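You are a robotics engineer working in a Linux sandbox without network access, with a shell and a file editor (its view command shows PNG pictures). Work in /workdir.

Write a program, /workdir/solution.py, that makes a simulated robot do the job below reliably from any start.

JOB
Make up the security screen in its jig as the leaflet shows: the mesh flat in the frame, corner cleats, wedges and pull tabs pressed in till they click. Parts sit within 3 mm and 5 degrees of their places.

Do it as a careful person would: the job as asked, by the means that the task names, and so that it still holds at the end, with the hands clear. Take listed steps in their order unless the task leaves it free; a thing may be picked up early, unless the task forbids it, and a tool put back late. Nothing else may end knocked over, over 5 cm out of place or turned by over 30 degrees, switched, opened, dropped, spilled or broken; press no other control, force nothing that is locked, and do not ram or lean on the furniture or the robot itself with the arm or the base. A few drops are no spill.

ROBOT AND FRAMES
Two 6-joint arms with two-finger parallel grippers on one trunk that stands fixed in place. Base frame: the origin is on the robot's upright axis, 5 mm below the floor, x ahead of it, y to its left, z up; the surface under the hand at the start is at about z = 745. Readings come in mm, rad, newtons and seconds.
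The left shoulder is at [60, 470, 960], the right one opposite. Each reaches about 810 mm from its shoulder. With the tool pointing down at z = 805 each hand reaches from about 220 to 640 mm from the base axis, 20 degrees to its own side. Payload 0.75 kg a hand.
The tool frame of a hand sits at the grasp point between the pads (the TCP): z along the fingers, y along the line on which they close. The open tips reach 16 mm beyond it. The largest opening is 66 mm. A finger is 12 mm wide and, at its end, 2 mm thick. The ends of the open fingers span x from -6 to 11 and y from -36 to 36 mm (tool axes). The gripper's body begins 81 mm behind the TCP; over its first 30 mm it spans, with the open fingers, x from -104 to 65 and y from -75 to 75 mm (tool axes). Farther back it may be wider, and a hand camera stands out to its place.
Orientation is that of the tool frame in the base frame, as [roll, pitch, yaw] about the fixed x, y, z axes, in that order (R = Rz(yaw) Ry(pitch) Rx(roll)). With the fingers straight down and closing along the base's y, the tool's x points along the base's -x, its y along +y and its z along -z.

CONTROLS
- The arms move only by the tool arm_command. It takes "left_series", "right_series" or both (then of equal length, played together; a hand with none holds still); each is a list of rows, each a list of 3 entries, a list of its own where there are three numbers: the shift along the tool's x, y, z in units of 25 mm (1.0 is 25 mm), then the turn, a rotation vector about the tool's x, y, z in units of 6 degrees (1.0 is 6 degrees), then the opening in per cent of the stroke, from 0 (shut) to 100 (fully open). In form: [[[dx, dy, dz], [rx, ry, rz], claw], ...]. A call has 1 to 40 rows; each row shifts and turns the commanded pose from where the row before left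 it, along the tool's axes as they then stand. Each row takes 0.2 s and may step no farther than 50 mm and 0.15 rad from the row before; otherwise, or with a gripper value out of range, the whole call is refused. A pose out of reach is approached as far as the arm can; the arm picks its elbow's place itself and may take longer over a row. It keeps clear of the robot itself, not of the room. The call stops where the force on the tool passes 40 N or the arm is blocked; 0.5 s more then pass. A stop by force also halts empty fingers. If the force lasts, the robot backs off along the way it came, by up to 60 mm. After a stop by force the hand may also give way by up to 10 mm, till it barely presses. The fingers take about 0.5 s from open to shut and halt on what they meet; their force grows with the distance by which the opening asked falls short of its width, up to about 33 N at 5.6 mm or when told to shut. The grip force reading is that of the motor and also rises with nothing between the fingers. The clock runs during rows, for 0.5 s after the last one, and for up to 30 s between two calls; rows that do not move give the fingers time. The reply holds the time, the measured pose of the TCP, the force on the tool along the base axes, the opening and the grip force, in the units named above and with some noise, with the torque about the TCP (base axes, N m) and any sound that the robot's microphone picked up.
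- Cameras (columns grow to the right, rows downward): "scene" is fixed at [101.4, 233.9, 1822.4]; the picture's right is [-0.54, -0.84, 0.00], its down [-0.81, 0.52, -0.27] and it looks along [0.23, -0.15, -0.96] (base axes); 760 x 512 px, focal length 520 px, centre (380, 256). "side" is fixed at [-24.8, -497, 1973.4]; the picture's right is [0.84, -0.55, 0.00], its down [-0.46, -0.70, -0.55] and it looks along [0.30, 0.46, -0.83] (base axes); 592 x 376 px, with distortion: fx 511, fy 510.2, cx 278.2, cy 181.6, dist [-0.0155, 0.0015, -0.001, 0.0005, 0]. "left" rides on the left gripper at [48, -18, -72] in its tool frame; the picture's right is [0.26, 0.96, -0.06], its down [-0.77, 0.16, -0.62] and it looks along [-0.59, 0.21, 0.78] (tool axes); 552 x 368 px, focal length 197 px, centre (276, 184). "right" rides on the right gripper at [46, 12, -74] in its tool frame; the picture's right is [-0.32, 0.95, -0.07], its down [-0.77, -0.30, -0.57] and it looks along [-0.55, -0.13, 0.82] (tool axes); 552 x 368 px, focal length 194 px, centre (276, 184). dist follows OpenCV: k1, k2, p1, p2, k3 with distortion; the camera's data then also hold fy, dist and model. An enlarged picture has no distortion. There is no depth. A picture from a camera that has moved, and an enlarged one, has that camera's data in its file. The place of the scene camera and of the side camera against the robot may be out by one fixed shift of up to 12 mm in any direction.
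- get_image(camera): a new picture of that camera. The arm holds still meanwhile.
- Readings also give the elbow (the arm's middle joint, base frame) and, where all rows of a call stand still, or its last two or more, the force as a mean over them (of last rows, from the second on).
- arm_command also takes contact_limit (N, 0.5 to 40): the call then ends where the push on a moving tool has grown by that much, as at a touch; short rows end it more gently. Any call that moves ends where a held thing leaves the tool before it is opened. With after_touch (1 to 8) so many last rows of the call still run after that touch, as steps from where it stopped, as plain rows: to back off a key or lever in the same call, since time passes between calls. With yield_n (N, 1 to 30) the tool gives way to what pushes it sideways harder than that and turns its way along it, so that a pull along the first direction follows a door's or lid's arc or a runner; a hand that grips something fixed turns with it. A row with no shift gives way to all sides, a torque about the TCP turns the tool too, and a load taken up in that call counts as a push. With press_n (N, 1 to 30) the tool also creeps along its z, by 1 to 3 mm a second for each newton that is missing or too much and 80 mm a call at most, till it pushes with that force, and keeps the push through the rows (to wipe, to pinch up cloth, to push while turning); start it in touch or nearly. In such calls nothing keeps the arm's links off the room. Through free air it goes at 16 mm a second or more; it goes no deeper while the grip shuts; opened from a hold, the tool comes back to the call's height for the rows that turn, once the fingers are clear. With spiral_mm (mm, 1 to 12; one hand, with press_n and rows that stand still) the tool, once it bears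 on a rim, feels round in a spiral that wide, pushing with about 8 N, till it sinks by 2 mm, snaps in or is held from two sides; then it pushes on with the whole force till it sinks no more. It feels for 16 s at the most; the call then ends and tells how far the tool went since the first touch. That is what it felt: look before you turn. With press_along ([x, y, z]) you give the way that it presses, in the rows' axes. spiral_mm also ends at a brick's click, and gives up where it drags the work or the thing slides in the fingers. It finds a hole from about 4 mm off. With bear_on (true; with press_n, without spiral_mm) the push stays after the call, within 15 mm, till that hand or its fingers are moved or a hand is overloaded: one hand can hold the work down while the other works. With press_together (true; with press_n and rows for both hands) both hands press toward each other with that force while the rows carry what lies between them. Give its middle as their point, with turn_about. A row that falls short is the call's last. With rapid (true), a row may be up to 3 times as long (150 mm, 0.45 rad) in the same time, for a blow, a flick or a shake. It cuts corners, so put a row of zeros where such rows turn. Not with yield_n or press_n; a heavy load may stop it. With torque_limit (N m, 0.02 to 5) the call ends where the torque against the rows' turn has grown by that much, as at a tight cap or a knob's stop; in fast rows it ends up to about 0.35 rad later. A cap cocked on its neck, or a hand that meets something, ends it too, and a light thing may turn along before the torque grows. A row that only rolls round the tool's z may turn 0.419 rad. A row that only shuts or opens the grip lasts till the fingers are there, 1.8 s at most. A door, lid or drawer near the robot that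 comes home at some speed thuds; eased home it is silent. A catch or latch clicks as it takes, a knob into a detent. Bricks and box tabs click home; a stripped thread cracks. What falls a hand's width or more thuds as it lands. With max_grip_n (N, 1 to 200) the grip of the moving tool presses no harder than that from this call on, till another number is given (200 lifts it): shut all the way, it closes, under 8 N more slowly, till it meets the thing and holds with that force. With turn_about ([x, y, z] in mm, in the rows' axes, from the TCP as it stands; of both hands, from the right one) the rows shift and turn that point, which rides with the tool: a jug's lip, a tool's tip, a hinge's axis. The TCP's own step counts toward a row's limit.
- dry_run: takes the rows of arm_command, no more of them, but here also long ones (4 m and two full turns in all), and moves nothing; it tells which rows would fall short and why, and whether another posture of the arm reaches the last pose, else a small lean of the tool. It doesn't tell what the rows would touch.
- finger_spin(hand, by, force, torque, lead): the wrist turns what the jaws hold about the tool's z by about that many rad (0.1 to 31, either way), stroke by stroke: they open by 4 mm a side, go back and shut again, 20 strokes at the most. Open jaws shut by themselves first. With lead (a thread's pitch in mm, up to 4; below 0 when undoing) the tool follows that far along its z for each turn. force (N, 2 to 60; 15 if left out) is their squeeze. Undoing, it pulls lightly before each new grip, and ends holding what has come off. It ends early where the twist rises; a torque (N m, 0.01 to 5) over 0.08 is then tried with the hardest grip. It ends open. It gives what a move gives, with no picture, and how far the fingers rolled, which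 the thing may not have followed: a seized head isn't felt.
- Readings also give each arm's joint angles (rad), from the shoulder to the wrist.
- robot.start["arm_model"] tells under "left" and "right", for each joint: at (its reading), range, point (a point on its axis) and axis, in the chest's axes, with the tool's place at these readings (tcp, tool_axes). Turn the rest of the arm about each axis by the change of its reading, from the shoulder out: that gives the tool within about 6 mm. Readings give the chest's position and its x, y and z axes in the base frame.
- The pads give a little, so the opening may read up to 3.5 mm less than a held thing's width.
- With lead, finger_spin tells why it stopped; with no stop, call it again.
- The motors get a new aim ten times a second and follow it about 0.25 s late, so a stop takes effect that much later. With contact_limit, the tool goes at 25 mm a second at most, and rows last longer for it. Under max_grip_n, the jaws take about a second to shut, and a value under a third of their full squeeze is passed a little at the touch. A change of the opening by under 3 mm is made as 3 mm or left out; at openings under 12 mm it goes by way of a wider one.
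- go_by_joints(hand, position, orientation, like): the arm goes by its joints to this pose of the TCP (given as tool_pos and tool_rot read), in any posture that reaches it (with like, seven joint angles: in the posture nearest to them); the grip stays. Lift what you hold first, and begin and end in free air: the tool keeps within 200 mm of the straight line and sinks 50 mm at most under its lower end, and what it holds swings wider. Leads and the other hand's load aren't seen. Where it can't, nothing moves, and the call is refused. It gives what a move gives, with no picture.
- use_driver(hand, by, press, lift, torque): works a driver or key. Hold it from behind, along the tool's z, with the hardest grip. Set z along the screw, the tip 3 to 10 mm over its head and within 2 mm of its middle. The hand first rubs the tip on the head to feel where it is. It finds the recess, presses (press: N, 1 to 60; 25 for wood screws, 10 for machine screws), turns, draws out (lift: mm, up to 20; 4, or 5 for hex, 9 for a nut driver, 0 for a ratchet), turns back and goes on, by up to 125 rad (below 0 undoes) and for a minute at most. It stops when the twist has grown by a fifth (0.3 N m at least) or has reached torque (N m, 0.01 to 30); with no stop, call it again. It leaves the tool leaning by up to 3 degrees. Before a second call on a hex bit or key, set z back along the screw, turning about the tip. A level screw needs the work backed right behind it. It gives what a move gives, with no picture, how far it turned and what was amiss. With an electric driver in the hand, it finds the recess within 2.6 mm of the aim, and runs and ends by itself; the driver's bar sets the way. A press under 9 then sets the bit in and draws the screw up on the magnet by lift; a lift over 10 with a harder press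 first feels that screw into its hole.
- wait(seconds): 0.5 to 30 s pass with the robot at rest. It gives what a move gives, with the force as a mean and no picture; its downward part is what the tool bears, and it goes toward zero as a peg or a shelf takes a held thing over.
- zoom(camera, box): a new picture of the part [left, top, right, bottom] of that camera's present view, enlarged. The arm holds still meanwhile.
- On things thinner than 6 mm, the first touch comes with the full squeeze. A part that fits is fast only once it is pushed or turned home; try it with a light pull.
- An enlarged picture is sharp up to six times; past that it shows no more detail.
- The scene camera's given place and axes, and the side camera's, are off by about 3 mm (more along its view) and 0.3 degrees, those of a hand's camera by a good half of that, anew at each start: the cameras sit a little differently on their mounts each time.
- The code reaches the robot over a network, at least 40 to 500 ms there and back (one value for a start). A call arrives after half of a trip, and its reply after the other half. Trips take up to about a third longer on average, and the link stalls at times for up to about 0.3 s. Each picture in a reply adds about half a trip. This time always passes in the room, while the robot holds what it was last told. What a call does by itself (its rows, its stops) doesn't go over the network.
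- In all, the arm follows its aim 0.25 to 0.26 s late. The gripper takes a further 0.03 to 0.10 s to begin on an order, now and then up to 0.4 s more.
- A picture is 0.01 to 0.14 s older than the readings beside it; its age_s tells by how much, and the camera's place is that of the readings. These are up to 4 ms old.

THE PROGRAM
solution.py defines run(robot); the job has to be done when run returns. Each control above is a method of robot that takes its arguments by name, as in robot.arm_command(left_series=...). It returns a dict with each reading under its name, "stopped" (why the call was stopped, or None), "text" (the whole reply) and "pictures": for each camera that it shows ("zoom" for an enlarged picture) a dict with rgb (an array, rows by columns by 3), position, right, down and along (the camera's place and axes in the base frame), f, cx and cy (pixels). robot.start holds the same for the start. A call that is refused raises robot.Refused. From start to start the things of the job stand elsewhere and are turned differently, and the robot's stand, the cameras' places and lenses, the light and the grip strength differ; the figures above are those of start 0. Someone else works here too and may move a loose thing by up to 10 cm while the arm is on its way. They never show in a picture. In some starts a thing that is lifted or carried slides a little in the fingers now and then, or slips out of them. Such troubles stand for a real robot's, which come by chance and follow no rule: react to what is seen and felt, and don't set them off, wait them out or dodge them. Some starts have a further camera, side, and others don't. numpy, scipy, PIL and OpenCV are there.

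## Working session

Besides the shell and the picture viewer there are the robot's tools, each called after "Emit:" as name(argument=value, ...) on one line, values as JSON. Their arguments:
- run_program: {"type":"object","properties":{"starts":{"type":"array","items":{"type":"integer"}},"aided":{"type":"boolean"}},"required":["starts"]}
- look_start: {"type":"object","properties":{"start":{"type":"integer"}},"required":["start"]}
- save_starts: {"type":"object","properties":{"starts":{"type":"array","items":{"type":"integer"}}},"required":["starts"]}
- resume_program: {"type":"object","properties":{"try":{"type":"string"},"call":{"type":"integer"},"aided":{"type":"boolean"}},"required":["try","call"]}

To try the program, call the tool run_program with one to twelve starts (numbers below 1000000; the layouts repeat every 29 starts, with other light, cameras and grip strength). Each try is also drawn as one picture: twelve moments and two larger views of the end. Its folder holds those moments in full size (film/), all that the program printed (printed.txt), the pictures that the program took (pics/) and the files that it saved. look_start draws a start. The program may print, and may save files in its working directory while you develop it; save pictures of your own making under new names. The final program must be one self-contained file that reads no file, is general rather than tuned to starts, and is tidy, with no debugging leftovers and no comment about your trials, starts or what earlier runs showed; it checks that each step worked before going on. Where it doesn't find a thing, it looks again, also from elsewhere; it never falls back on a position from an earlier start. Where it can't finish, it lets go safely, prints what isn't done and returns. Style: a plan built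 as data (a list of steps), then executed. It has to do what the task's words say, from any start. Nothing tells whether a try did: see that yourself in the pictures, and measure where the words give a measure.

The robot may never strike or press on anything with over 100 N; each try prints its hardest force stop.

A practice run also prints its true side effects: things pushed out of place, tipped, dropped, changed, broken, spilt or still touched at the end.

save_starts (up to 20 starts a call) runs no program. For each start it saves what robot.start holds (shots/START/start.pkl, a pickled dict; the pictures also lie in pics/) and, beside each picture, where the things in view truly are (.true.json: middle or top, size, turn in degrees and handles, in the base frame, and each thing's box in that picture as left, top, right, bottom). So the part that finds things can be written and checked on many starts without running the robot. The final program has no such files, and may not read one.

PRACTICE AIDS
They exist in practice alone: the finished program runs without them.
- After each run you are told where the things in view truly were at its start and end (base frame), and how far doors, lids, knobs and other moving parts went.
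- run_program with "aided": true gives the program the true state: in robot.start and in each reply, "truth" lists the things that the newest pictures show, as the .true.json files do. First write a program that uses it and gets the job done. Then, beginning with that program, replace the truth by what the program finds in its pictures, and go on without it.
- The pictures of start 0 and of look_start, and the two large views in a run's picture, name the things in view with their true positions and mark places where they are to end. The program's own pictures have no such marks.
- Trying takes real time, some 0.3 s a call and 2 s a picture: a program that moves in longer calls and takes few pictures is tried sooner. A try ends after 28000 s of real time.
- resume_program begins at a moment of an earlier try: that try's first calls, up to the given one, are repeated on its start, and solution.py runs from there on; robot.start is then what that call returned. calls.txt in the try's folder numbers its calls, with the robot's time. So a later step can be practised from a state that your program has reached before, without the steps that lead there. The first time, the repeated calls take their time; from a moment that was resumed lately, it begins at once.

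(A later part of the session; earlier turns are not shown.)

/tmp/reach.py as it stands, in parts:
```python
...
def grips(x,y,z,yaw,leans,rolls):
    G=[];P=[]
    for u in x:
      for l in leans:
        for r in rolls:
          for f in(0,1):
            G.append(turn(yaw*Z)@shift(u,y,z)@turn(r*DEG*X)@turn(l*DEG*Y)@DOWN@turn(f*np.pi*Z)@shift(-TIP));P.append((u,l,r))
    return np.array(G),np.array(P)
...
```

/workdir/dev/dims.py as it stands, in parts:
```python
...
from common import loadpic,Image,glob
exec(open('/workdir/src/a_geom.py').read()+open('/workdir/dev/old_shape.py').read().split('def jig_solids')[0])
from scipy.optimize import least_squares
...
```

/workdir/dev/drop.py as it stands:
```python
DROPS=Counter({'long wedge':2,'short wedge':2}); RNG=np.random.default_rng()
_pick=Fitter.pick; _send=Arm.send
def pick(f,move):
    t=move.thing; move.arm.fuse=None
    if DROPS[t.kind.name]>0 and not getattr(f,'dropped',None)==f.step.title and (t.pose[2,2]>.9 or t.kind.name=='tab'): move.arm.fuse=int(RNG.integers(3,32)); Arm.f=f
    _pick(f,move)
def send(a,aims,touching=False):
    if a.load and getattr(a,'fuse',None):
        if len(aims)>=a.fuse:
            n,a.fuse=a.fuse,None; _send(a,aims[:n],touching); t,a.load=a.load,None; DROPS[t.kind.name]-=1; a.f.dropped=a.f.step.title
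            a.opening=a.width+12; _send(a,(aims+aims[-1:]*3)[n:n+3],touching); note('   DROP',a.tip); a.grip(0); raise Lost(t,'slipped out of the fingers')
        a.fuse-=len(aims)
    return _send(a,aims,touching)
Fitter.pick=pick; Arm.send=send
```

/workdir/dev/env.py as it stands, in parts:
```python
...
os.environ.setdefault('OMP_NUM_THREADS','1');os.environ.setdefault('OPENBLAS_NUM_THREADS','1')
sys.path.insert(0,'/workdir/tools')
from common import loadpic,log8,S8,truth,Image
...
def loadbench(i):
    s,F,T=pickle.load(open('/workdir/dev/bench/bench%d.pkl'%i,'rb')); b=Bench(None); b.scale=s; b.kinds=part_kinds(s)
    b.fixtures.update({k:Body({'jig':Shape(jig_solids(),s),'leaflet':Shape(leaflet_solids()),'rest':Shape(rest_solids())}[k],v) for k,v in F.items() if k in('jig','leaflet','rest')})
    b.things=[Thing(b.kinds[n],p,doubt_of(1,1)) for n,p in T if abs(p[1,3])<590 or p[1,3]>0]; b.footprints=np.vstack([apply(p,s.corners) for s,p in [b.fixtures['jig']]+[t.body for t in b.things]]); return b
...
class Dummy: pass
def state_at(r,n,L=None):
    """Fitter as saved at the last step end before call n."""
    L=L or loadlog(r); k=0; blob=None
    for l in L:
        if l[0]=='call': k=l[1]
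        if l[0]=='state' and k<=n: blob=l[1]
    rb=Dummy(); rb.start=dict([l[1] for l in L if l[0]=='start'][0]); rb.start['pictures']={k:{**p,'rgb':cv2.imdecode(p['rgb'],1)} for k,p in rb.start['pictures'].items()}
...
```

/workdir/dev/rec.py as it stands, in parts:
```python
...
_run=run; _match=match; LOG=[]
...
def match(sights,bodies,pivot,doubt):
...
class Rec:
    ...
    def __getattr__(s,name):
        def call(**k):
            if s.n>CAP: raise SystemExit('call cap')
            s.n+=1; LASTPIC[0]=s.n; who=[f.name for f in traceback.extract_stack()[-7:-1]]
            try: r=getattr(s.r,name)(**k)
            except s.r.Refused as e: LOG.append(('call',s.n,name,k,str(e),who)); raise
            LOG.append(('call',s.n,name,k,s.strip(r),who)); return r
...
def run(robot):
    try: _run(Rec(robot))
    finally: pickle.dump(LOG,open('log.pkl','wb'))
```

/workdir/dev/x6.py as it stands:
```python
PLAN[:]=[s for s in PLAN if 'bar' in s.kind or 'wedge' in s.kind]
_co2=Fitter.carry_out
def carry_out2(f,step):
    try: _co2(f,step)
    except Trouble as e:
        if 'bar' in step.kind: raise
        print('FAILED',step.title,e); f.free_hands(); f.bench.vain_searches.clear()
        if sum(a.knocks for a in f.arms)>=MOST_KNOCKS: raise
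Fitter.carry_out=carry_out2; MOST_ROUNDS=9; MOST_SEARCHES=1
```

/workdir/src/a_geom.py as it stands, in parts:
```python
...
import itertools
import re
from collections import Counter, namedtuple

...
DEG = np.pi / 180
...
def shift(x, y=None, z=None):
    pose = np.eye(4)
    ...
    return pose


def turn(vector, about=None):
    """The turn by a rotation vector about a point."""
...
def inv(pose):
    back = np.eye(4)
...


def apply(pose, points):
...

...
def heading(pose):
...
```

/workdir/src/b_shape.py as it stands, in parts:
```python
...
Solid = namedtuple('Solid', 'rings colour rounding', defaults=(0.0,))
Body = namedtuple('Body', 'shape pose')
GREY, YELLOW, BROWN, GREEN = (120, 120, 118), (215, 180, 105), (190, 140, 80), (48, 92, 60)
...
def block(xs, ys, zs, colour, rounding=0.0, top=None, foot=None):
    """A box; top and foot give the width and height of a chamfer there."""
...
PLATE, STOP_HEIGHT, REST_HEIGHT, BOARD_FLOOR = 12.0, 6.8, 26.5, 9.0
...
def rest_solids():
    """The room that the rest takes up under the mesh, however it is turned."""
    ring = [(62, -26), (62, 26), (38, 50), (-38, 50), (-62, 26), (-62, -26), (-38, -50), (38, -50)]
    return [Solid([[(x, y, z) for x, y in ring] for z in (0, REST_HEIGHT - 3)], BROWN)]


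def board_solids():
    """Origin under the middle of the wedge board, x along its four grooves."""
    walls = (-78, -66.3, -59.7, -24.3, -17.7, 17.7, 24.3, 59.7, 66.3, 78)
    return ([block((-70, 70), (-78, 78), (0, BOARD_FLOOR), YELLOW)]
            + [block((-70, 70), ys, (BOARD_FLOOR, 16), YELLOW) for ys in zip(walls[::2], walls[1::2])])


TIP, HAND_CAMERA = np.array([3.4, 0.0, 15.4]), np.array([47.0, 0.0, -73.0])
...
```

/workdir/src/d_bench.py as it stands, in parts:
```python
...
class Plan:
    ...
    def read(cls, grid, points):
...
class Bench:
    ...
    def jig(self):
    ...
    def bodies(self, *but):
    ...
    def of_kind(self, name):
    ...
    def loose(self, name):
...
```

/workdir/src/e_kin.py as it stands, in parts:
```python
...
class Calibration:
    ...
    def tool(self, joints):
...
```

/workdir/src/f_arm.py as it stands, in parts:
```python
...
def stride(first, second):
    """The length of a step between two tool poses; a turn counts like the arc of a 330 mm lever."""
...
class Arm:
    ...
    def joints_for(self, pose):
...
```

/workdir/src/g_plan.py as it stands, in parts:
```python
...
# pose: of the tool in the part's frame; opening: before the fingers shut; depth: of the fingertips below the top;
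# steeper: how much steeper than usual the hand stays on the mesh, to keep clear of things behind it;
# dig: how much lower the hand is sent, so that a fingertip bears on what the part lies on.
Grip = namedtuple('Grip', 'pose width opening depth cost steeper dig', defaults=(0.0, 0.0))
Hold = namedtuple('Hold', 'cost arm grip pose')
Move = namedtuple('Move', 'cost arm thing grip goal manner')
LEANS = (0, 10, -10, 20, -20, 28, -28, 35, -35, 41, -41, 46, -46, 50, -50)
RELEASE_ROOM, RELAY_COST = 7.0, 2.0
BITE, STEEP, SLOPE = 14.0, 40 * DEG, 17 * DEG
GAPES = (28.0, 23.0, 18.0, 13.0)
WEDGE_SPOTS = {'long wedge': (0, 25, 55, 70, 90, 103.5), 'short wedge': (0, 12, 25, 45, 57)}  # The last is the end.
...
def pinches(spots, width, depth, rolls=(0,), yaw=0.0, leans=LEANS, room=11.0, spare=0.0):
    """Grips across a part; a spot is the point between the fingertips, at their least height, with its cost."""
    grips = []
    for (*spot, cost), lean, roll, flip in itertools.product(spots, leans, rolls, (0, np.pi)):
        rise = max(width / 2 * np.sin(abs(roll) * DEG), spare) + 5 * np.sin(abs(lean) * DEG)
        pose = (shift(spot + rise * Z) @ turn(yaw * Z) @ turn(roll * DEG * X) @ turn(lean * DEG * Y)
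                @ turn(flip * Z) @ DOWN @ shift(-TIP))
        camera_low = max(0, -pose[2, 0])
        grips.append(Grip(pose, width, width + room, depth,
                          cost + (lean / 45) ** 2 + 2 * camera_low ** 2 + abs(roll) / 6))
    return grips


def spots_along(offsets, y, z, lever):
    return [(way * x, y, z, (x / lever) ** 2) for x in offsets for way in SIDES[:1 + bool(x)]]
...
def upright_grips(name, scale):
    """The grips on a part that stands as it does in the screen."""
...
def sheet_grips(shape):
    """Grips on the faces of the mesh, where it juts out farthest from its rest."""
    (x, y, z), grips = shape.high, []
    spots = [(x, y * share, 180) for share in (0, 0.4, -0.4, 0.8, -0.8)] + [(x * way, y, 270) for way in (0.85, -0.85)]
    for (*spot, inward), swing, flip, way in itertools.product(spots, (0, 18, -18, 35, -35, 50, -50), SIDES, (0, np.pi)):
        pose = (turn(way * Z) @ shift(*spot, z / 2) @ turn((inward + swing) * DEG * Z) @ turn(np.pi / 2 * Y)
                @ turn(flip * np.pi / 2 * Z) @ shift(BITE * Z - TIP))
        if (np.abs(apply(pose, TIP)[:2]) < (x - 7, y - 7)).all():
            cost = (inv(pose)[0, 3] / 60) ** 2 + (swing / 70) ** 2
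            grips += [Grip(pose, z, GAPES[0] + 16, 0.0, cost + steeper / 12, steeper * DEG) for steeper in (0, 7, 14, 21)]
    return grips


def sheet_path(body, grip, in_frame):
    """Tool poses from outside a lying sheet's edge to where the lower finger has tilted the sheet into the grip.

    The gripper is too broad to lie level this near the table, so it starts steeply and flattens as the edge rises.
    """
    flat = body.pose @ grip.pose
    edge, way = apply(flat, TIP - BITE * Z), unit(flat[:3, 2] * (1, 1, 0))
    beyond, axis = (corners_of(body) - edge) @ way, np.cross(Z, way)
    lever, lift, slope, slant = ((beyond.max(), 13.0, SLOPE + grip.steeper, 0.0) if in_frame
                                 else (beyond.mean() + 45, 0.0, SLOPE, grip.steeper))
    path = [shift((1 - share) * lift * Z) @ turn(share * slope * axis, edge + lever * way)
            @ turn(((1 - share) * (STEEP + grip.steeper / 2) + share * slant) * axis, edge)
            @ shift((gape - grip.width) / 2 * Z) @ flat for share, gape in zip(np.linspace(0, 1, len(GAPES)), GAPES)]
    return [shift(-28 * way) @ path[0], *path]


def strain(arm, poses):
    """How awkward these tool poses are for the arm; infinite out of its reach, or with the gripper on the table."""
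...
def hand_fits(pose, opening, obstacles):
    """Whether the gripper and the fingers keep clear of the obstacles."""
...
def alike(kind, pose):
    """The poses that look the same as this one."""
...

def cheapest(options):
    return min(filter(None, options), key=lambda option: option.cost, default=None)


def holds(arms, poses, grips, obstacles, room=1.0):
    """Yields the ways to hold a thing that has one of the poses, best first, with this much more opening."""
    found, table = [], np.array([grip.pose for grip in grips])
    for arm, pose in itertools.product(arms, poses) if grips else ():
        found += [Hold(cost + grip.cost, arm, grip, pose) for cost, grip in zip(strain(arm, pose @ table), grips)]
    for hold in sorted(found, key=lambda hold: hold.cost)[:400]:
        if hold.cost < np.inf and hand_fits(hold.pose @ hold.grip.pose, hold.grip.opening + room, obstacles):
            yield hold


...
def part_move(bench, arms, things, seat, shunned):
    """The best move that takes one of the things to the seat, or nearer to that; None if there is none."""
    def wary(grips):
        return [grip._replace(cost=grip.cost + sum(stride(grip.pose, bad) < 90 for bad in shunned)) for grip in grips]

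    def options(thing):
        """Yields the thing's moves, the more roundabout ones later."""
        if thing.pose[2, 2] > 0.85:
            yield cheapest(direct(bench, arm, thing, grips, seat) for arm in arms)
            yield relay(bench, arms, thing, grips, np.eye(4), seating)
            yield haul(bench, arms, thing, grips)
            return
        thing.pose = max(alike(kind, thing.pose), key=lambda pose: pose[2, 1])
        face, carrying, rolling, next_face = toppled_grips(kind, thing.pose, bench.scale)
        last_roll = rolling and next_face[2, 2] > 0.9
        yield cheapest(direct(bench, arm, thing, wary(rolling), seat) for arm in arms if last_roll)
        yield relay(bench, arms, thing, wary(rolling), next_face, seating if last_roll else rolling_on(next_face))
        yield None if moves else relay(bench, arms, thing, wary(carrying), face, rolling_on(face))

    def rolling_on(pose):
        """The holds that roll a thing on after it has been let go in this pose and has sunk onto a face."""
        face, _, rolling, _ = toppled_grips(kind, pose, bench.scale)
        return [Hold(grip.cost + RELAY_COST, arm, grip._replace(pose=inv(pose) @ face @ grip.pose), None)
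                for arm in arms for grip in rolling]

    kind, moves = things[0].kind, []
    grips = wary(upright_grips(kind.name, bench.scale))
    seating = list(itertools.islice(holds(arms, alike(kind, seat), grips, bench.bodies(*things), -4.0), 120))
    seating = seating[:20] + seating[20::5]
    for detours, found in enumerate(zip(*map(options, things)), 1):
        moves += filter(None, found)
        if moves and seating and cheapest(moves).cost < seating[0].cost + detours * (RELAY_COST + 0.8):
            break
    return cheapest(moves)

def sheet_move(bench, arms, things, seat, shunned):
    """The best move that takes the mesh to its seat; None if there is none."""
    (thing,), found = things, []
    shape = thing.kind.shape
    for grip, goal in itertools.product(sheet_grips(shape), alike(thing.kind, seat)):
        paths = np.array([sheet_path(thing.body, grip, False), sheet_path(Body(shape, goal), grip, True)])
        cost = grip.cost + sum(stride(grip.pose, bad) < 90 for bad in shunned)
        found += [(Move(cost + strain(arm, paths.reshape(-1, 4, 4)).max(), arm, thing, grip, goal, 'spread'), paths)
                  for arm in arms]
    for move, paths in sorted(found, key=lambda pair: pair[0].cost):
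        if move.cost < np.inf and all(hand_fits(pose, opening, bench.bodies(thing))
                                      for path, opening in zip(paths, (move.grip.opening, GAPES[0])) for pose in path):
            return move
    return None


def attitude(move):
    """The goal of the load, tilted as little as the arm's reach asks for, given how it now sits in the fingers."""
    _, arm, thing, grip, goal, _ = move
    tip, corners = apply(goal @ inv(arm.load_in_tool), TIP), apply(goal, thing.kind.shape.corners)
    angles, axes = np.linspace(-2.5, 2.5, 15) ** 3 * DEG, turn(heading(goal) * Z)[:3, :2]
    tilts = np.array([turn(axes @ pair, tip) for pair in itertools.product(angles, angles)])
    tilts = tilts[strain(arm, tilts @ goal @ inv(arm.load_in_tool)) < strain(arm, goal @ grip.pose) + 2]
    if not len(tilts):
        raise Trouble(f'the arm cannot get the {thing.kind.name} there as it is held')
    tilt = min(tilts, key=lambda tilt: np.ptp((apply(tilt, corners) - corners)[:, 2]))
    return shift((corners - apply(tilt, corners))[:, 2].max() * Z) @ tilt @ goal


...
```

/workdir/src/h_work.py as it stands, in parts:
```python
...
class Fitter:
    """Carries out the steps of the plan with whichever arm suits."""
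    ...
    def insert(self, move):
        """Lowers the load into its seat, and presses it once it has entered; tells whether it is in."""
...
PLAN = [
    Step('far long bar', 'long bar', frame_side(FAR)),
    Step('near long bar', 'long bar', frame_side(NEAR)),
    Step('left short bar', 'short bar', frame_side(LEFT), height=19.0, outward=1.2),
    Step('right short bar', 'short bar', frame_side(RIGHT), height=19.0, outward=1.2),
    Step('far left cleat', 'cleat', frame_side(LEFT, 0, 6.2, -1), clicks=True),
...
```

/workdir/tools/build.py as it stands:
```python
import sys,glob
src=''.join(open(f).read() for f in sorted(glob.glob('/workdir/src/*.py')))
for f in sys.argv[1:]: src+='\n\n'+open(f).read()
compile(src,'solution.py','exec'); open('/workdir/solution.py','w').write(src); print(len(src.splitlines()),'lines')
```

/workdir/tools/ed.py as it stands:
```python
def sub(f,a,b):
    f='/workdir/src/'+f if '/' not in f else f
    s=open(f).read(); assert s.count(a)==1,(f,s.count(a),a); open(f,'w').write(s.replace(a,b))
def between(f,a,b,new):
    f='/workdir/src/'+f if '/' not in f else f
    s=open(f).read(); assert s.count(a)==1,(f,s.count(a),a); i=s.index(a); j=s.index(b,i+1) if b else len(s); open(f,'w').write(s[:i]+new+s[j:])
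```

View /tmp/a.png

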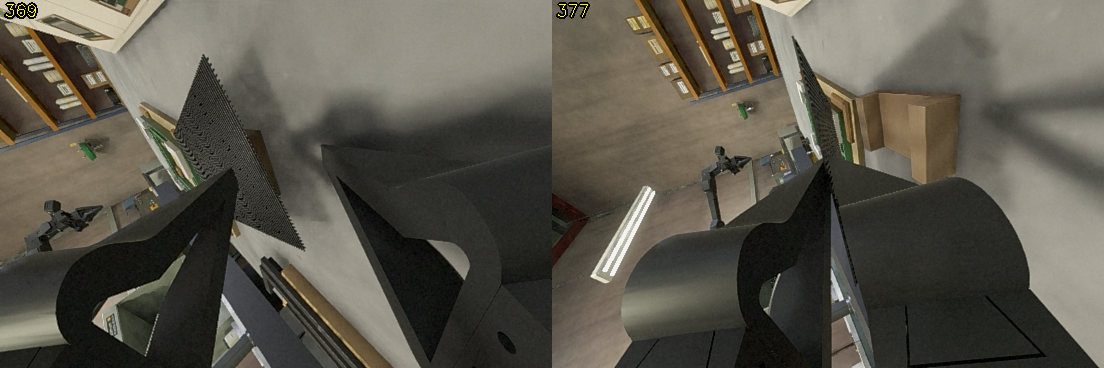

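```bash
cd /workdir; cat > /tmp/e4.py <<'E'
import sys; sys.path.insert(0,'/workdir/tools')
from ed import *
between('b_shape.py','''    ring = [(62, -26)''','''

def board_solids''','''    rest = block((-51, 51), (-29, 29), (0, REST_HEIGHT - 3), BROWN)
    return [Solid(apply(turn(angle * DEG * Z), rest.rings), BROWN) for angle in (-30, 0, 30)]
''')
sub('g_plan.py','''# steeper: how much steeper than usual the hand stays on the mesh, to keep clear of things behind it;
# dig: how much lower the hand is sent, so that a fingertip bears on what the part lies on.
Grip = namedtuple('Grip', 'pose width opening depth cost steeper dig', defaults=(0.0, 0.0))''','''# dig: how much lower the hand is sent, so that a fingertip bears on what the part lies on;
# steeper: how much steeper than usual the hand stays as it takes and lays the mesh, to keep clear of things behind it.
Grip = namedtuple('Grip', 'pose width opening depth cost dig steeper', defaults=(0.0, (0.0, 0.0)))''')
sub('g_plan.py','''BITE, STEEP, SLOPE = 14.0, 40 * DEG, 17 * DEG
''','''BITE, STEEP, SLOPE, STEEPER = 14.0, 40 * DEG, 17 * DEG, np.array([0, 7, 14, 21]) * DEG
''')
sub('g_plan.py','''    spots = [(x, y * share, 180) for share in (0, 0.4, -0.4, 0.8, -0.8)] + [(x * way, y, 270) for way in (0.85, -0.85)]
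''','''    shares = (0, 0.4, -0.4, 0.8, -0.8)
    spots = [(x, y * share, 180) for share in shares] + [(x * share, y, 270) for share in shares]
''')
between('g_plan.py','''            cost = (inv(pose)[0, 3] / 60)''','''    return grips


def sheet_path''','''            grips.append(Grip(pose, z, GAPES[0] + 16, 0.0, (inv(pose)[0, 3] / 60) ** 2 + (swing / 70) ** 2))
''')
between('g_plan.py','''    lever, lift, slope, slant = (''','''    return [shift(-28''','''    steeper = grip.steeper[in_frame]
    lever, lift, slope, slant = ((beyond.max(), 13.0, SLOPE + steeper, 0.0) if in_frame
                                 else (beyond.mean() + 45, 0.0, SLOPE, steeper))
    path = [shift((1 - share) * lift * Z) @ turn(share * slope * axis, edge + lever * way)
            @ turn(((1 - share) * (STEEP + steeper / 2) + share * slant) * axis, edge)
            @ shift((gape - grip.width) / 2 * Z) @ flat for share, gape in zip(np.linspace(0, 1, len(GAPES)), GAPES)]
''')
between('g_plan.py','''    (thing,), found = things, []
''','''

def attitude''','''    def approach(arm, grip, body, in_frame):
        """The cost, extra steepness and last pose of the best path to where the sheet lies."""
        paths = np.array([sheet_path(body, grip._replace(steeper=(extra, extra)), in_frame) for extra in STEEPER])
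        costs = strain(arm, paths.reshape(-1, 4, 4)).reshape(len(paths), -1).max(1) + STEEPER / (18 * DEG)
        opening = GAPES[0] if in_frame else grip.opening
        return next(((costs[k], STEEPER[k], paths[k, -1]) for k in np.argsort(costs) if costs[k] < np.inf
                     and all(hand_fits(pose, opening, bench.bodies(thing)) for pose in paths[k])), None)

    (thing,), best = things, None
    for grip, arm in itertools.product(sorted(wary(sheet_grips(thing.kind.shape), shunned), key=COST), arms):
        taking = (not best or grip.cost < best.cost) and approach(arm, grip, thing.body, False)
        for goal in alike(thing.kind, seat) if taking else ():
            laying = approach(arm, grip, Body(thing.kind.shape, goal), True)
            if laying:
                costs, steeper, ends = map(np.array, zip(taking, laying))
                sway = np.linalg.norm((arm.calibration.tool(arm.joints_for(ends).mean(0)) - ends.mean(0))[2, :3])
                cost = grip.cost + costs.sum() + 12 * sway ** 2
                best = cheapest([best, Move(cost, arm, thing, grip._replace(steeper=tuple(steeper)), goal, 'spread')])
    return best
''')
sub('g_plan.py','''    def wary(grips):
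        return [grip._replace(cost=grip.cost + sum(stride(grip.pose, bad) < 90 for bad in shunned)) for grip in grips]

''','')
sub('g_plan.py','''def cheapest(options):
    return min(filter(None, options), key=lambda option: option.cost, default=None)
''','''def cheapest(options):
    return min(filter(None, options), key=COST, default=None)


def wary(grips, shunned):
    """Makes those grips dearer that are like the ones that have given trouble."""
    return [grip._replace(cost=grip.cost + sum(stride(grip.pose, bad) < 90 for bad in shunned)) for grip in grips]
''')
s=open('/workdir/src/g_plan.py').read()
s=s.replace('wary(rolling)','wary(rolling, shunned)').replace('wary(carrying)','wary(carrying, shunned)').replace('wary(upright_grips(kind.name, bench.scale))','wary(upright_grips(kind.name, bench.scale), shunned)').replace('key=lambda hold: hold.cost','key=COST')
s=s.replace("LEANS = (0, 10","COST = operator.attrgetter('cost')\nLEANS = (0, 10")
open('/workdir/src/g_plan.py','w').write(s)
sub('a_geom.py','import re\n','import operator\nimport re\n')
E
python3 /tmp/e4.py; sed -n 1,4p src/b_shape.py; sed -n 10,20p src/b_shape.py; cat > dev/t_mesh.py <<'E'
exec(open('/workdir/dev/env.py').read())
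st=PLAN[8]
def show(f):
    b=f.bench; seat=b.jig@shift((b.scale-1)*st.place[:3,3])@st.place; mv=sheet_move(b,f.arms,b.of_kind('mesh'),seat,[])
    return 'XXX' if not mv else '%s%.1f%s%s'%(mv.arm.side[0],mv.cost,np.abs(apply(mv.grip.pose,TIP)[:2]).round().astype(int),''.join('%d'%round(s/7/DEG) for s in mv.grip.steeper))
for a in sys.argv[1:]:
    t0=time.time()
    if a=='2': f=state_at('019_start2',326)
    else:
        r=Dummy(); r.start=pickle.load(open('/workdir/shots/%s/start.pkl'%a,'rb')); f=Fitter(r); b=f.bench=loadbench(int(a))
        for s in PLAN[:8]:
            t=b.loose(s.kind)[0]; t.pose=b.jig@shift((b.scale-1)*s.place[:3,3])@s.place; t.seated=True
    b=f.bench; m,=b.of_kind('mesh'); out=[show(f),'|']
    for yaw in (60,80,100,120):
        M=turn((yaw*DEG-heading(m.pose))*Z,m.middle); m.pose=M@m.pose; b.fixtures['rest']=Body(b.fixtures['rest'].shape,M@b.fixtures['rest'].pose); out.append(show(f))
    print(a,*out,'%.0fs'%((time.time()-t0)/5),flush=True)
E
python3 dev/t_mesh.py 2 10 8 0 1 3 & python3 dev/t_mesh.py 4 5 7 9 11 12 14; wait
```

```text
# ---------------------------------------------------------------- solid models

# A solid is a convex body through rings of equally many points; its edges may be rounded.
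Solid = namedtuple('Solid', 'rings colour rounding', defaults=(0.0,))

def block(xs, ys, zs, colour, rounding=0.0, top=None, foot=None):
    """A box; top and foot give the width and height of a chamfer there."""
    (x0, x1), (y0, y1), (z0, z1) = sorted(xs), sorted(ys), zs
    levels = [(z0, foot[0]), (z0 + foot[1], 0)] if foot else [(z0, 0)]
    levels += [(z1 - top[1], 0), (z1, top[0])] if top else [(z1, 0)]
    return Solid([[(x0 + d, y0 + d, z), (x1 - d, y0 + d, z), (x1 - d, y1 - d, z), (x0 + d, y1 - d, z)]
                  for z, d in levels], colour, rounding)


def faces_and_edges(rings):
4 r0.1[74  0]00 | r0.1[74  0]00 r0.0[74  0]00 r0.6[75 19]00 r5.9[78 47]23 0s
2 r6.3[ 8 50]23 | r0.6[78 24]10 r0.1[78 24]00 r0.8[78 20]10 r6.4[ 8 50]23 1s
5 r0.0[74  0]00 | r0.0[74  0]00 r0.4[75 19]00 r1.8[75 19]20 r5.6[74  0]10 1s
10 r3.8[77  8]30 | r0.2[74 23]00 r0.0[74  0]00 r0.6[75 19]00 r4.7[77  8]30 1s
7 r0.3[83 21]00 | r0.2[82 26]00 r0.0[82  0]00 r0.4[83 21]00 r5.4[84  8]30 1s
8 r0.2[80 25]00 | r0.3[80 25]00 r0.2[81 21]00 r2.7[83  8]10 r5.7[46 51]33 1s
9 r0.3[83 21]00 | r2.8[83 30]10 r0.3[83 26]00 r0.3[83 21]00 r1.8[83 21]20 1s
0 r0.1[76  0]00 | r0.7[76  0]10 r0.0[76  0]00 r0.1[76  0]00 r0.8[77 20]00 0s
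11 r0.0[78  0]00 | r0.5[78  0]10 r0.0[78  0]00 r0.4[78 20]00 r2.7[78 20]30 0s
12 r0.7[80 20]00 | r0.0[79  0]00 r0.0[79  0]00 r0.4[80 20]00 r3.9[81  8]21 1s
1 r0.9[71  0]11 | r0.9[71  0]11 r0.4[71  0]01 r0.2[72 18]00 r4.8[76 45]32 1s
3 r1.7[73 19]00 | r0.2[73  4]00 r0.1[72  0]00 r0.3[72  0]00 r2.4[73 19]10 1s
14 r0.2[80  0]00 | r0.1[80  0]00 r0.1[80  0]00 r0.6[80 25]00 r2.7[80 25]30 1s
```

```bash
cd /workdir; sed -i "1s/.*/RNG=np.random.default_rng(); DROPS=Counter([RNG.choice(['long wedge','short wedge']),RNG.choice(['cleat','tab'])])/" dev/drop.py; sed -i '1d' dev/x6.py; sed -i 's/^CAP=.*/CAP=1300/' dev/rec.py; sed -i 's/extract_stack()\[-7:-1\]/extract_stack()[-10:-1]/' dev/rec.py; python3 - <<'E'
s=open('/workdir/dev/rec.py').read()
s=s.replace("    try: _run(Rec(robot))\n","    try: _run(Rec(robot))\n    except Exception: print('CRASH',traceback.format_exc(limit=-2)[-420:])\n")
s+='''
_print=print
def print(*a):
    LOG.append(('note','PRINT '+' '.join(map(str,a))))
    if re.match('CRASH|FAILED|Giving|Not done|The screen',str(a[0])): _print(*a)
'''
open('/workdir/dev/rec.py','w').write(s)
E
python3 tools/build.py dev/dbg.py dev/drop.py dev/x6.py dev/rec.py; python3 -m pyflakes solution.py 2>&1 | head -5; python3 dev/t_plan.py 8 & python3 dev/t_plan.py 12; wait
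```

```text
2267 lines
python3.13: No module named pyflakes
Traceback (most recent call last):
  File "/workdir/dev/t_plan.py", line 12, in <module>
    if mv.manner=='spread': txt+=str(apply(inv(seat)@mv.goal@mv.grip.pose,TIP)[:2].round())+str(np.degrees(np.arctan2(*(mv.goal@mv.grip.pose)[1::-1,2])).round())+'y%+d s%d'%(round((mv.goal@mv.grip.pose)[2,1]),round(mv.grip.steeper/DEG))
                                                                                                                                                                                                                       ~~~~~~~~~~~~~~~^~~~
TypeError: unsupported operand type(s) for /: 'tuple' and 'float'
Traceback (most recent call last):
  File "/workdir/dev/t_plan.py", line 12, in <module>
    if mv.manner=='spread': txt+=str(apply(inv(seat)@mv.goal@mv.grip.pose,TIP)[:2].round())+str(np.degrees(np.arctan2(*(mv.goal@mv.grip.pose)[1::-1,2])).round())+'y%+d s%d'%(round((mv.goal@mv.grip.pose)[2,1]),round(mv.grip.steeper/DEG))
                                                                                                                                                                                                                       ~~~~~~~~~~~~~~~^~~~
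TypeError: unsupported operand type(s) for /: 'tuple' and 'float'
```

```bash
cd /workdir; sed -i "/if mv.manner=='spread': txt+=/d" dev/t_plan.py; python3 dev/t_plan.py 8 & python3 dev/t_plan.py 12; wait
```

```text
12 LB:l LB:l SB:l SB:l^r C:l C:r C:l C:l M:r LW:r3 LW:r7 SW:r SW:r_l T:l T:r_r 12s
8 LB:l3 LB:l SB:l SB:l^r C:l C:l_r C:l C:l M:r LW:r_l LW:r SW:r SW:r_l6 T:l T:r^r 31s
```

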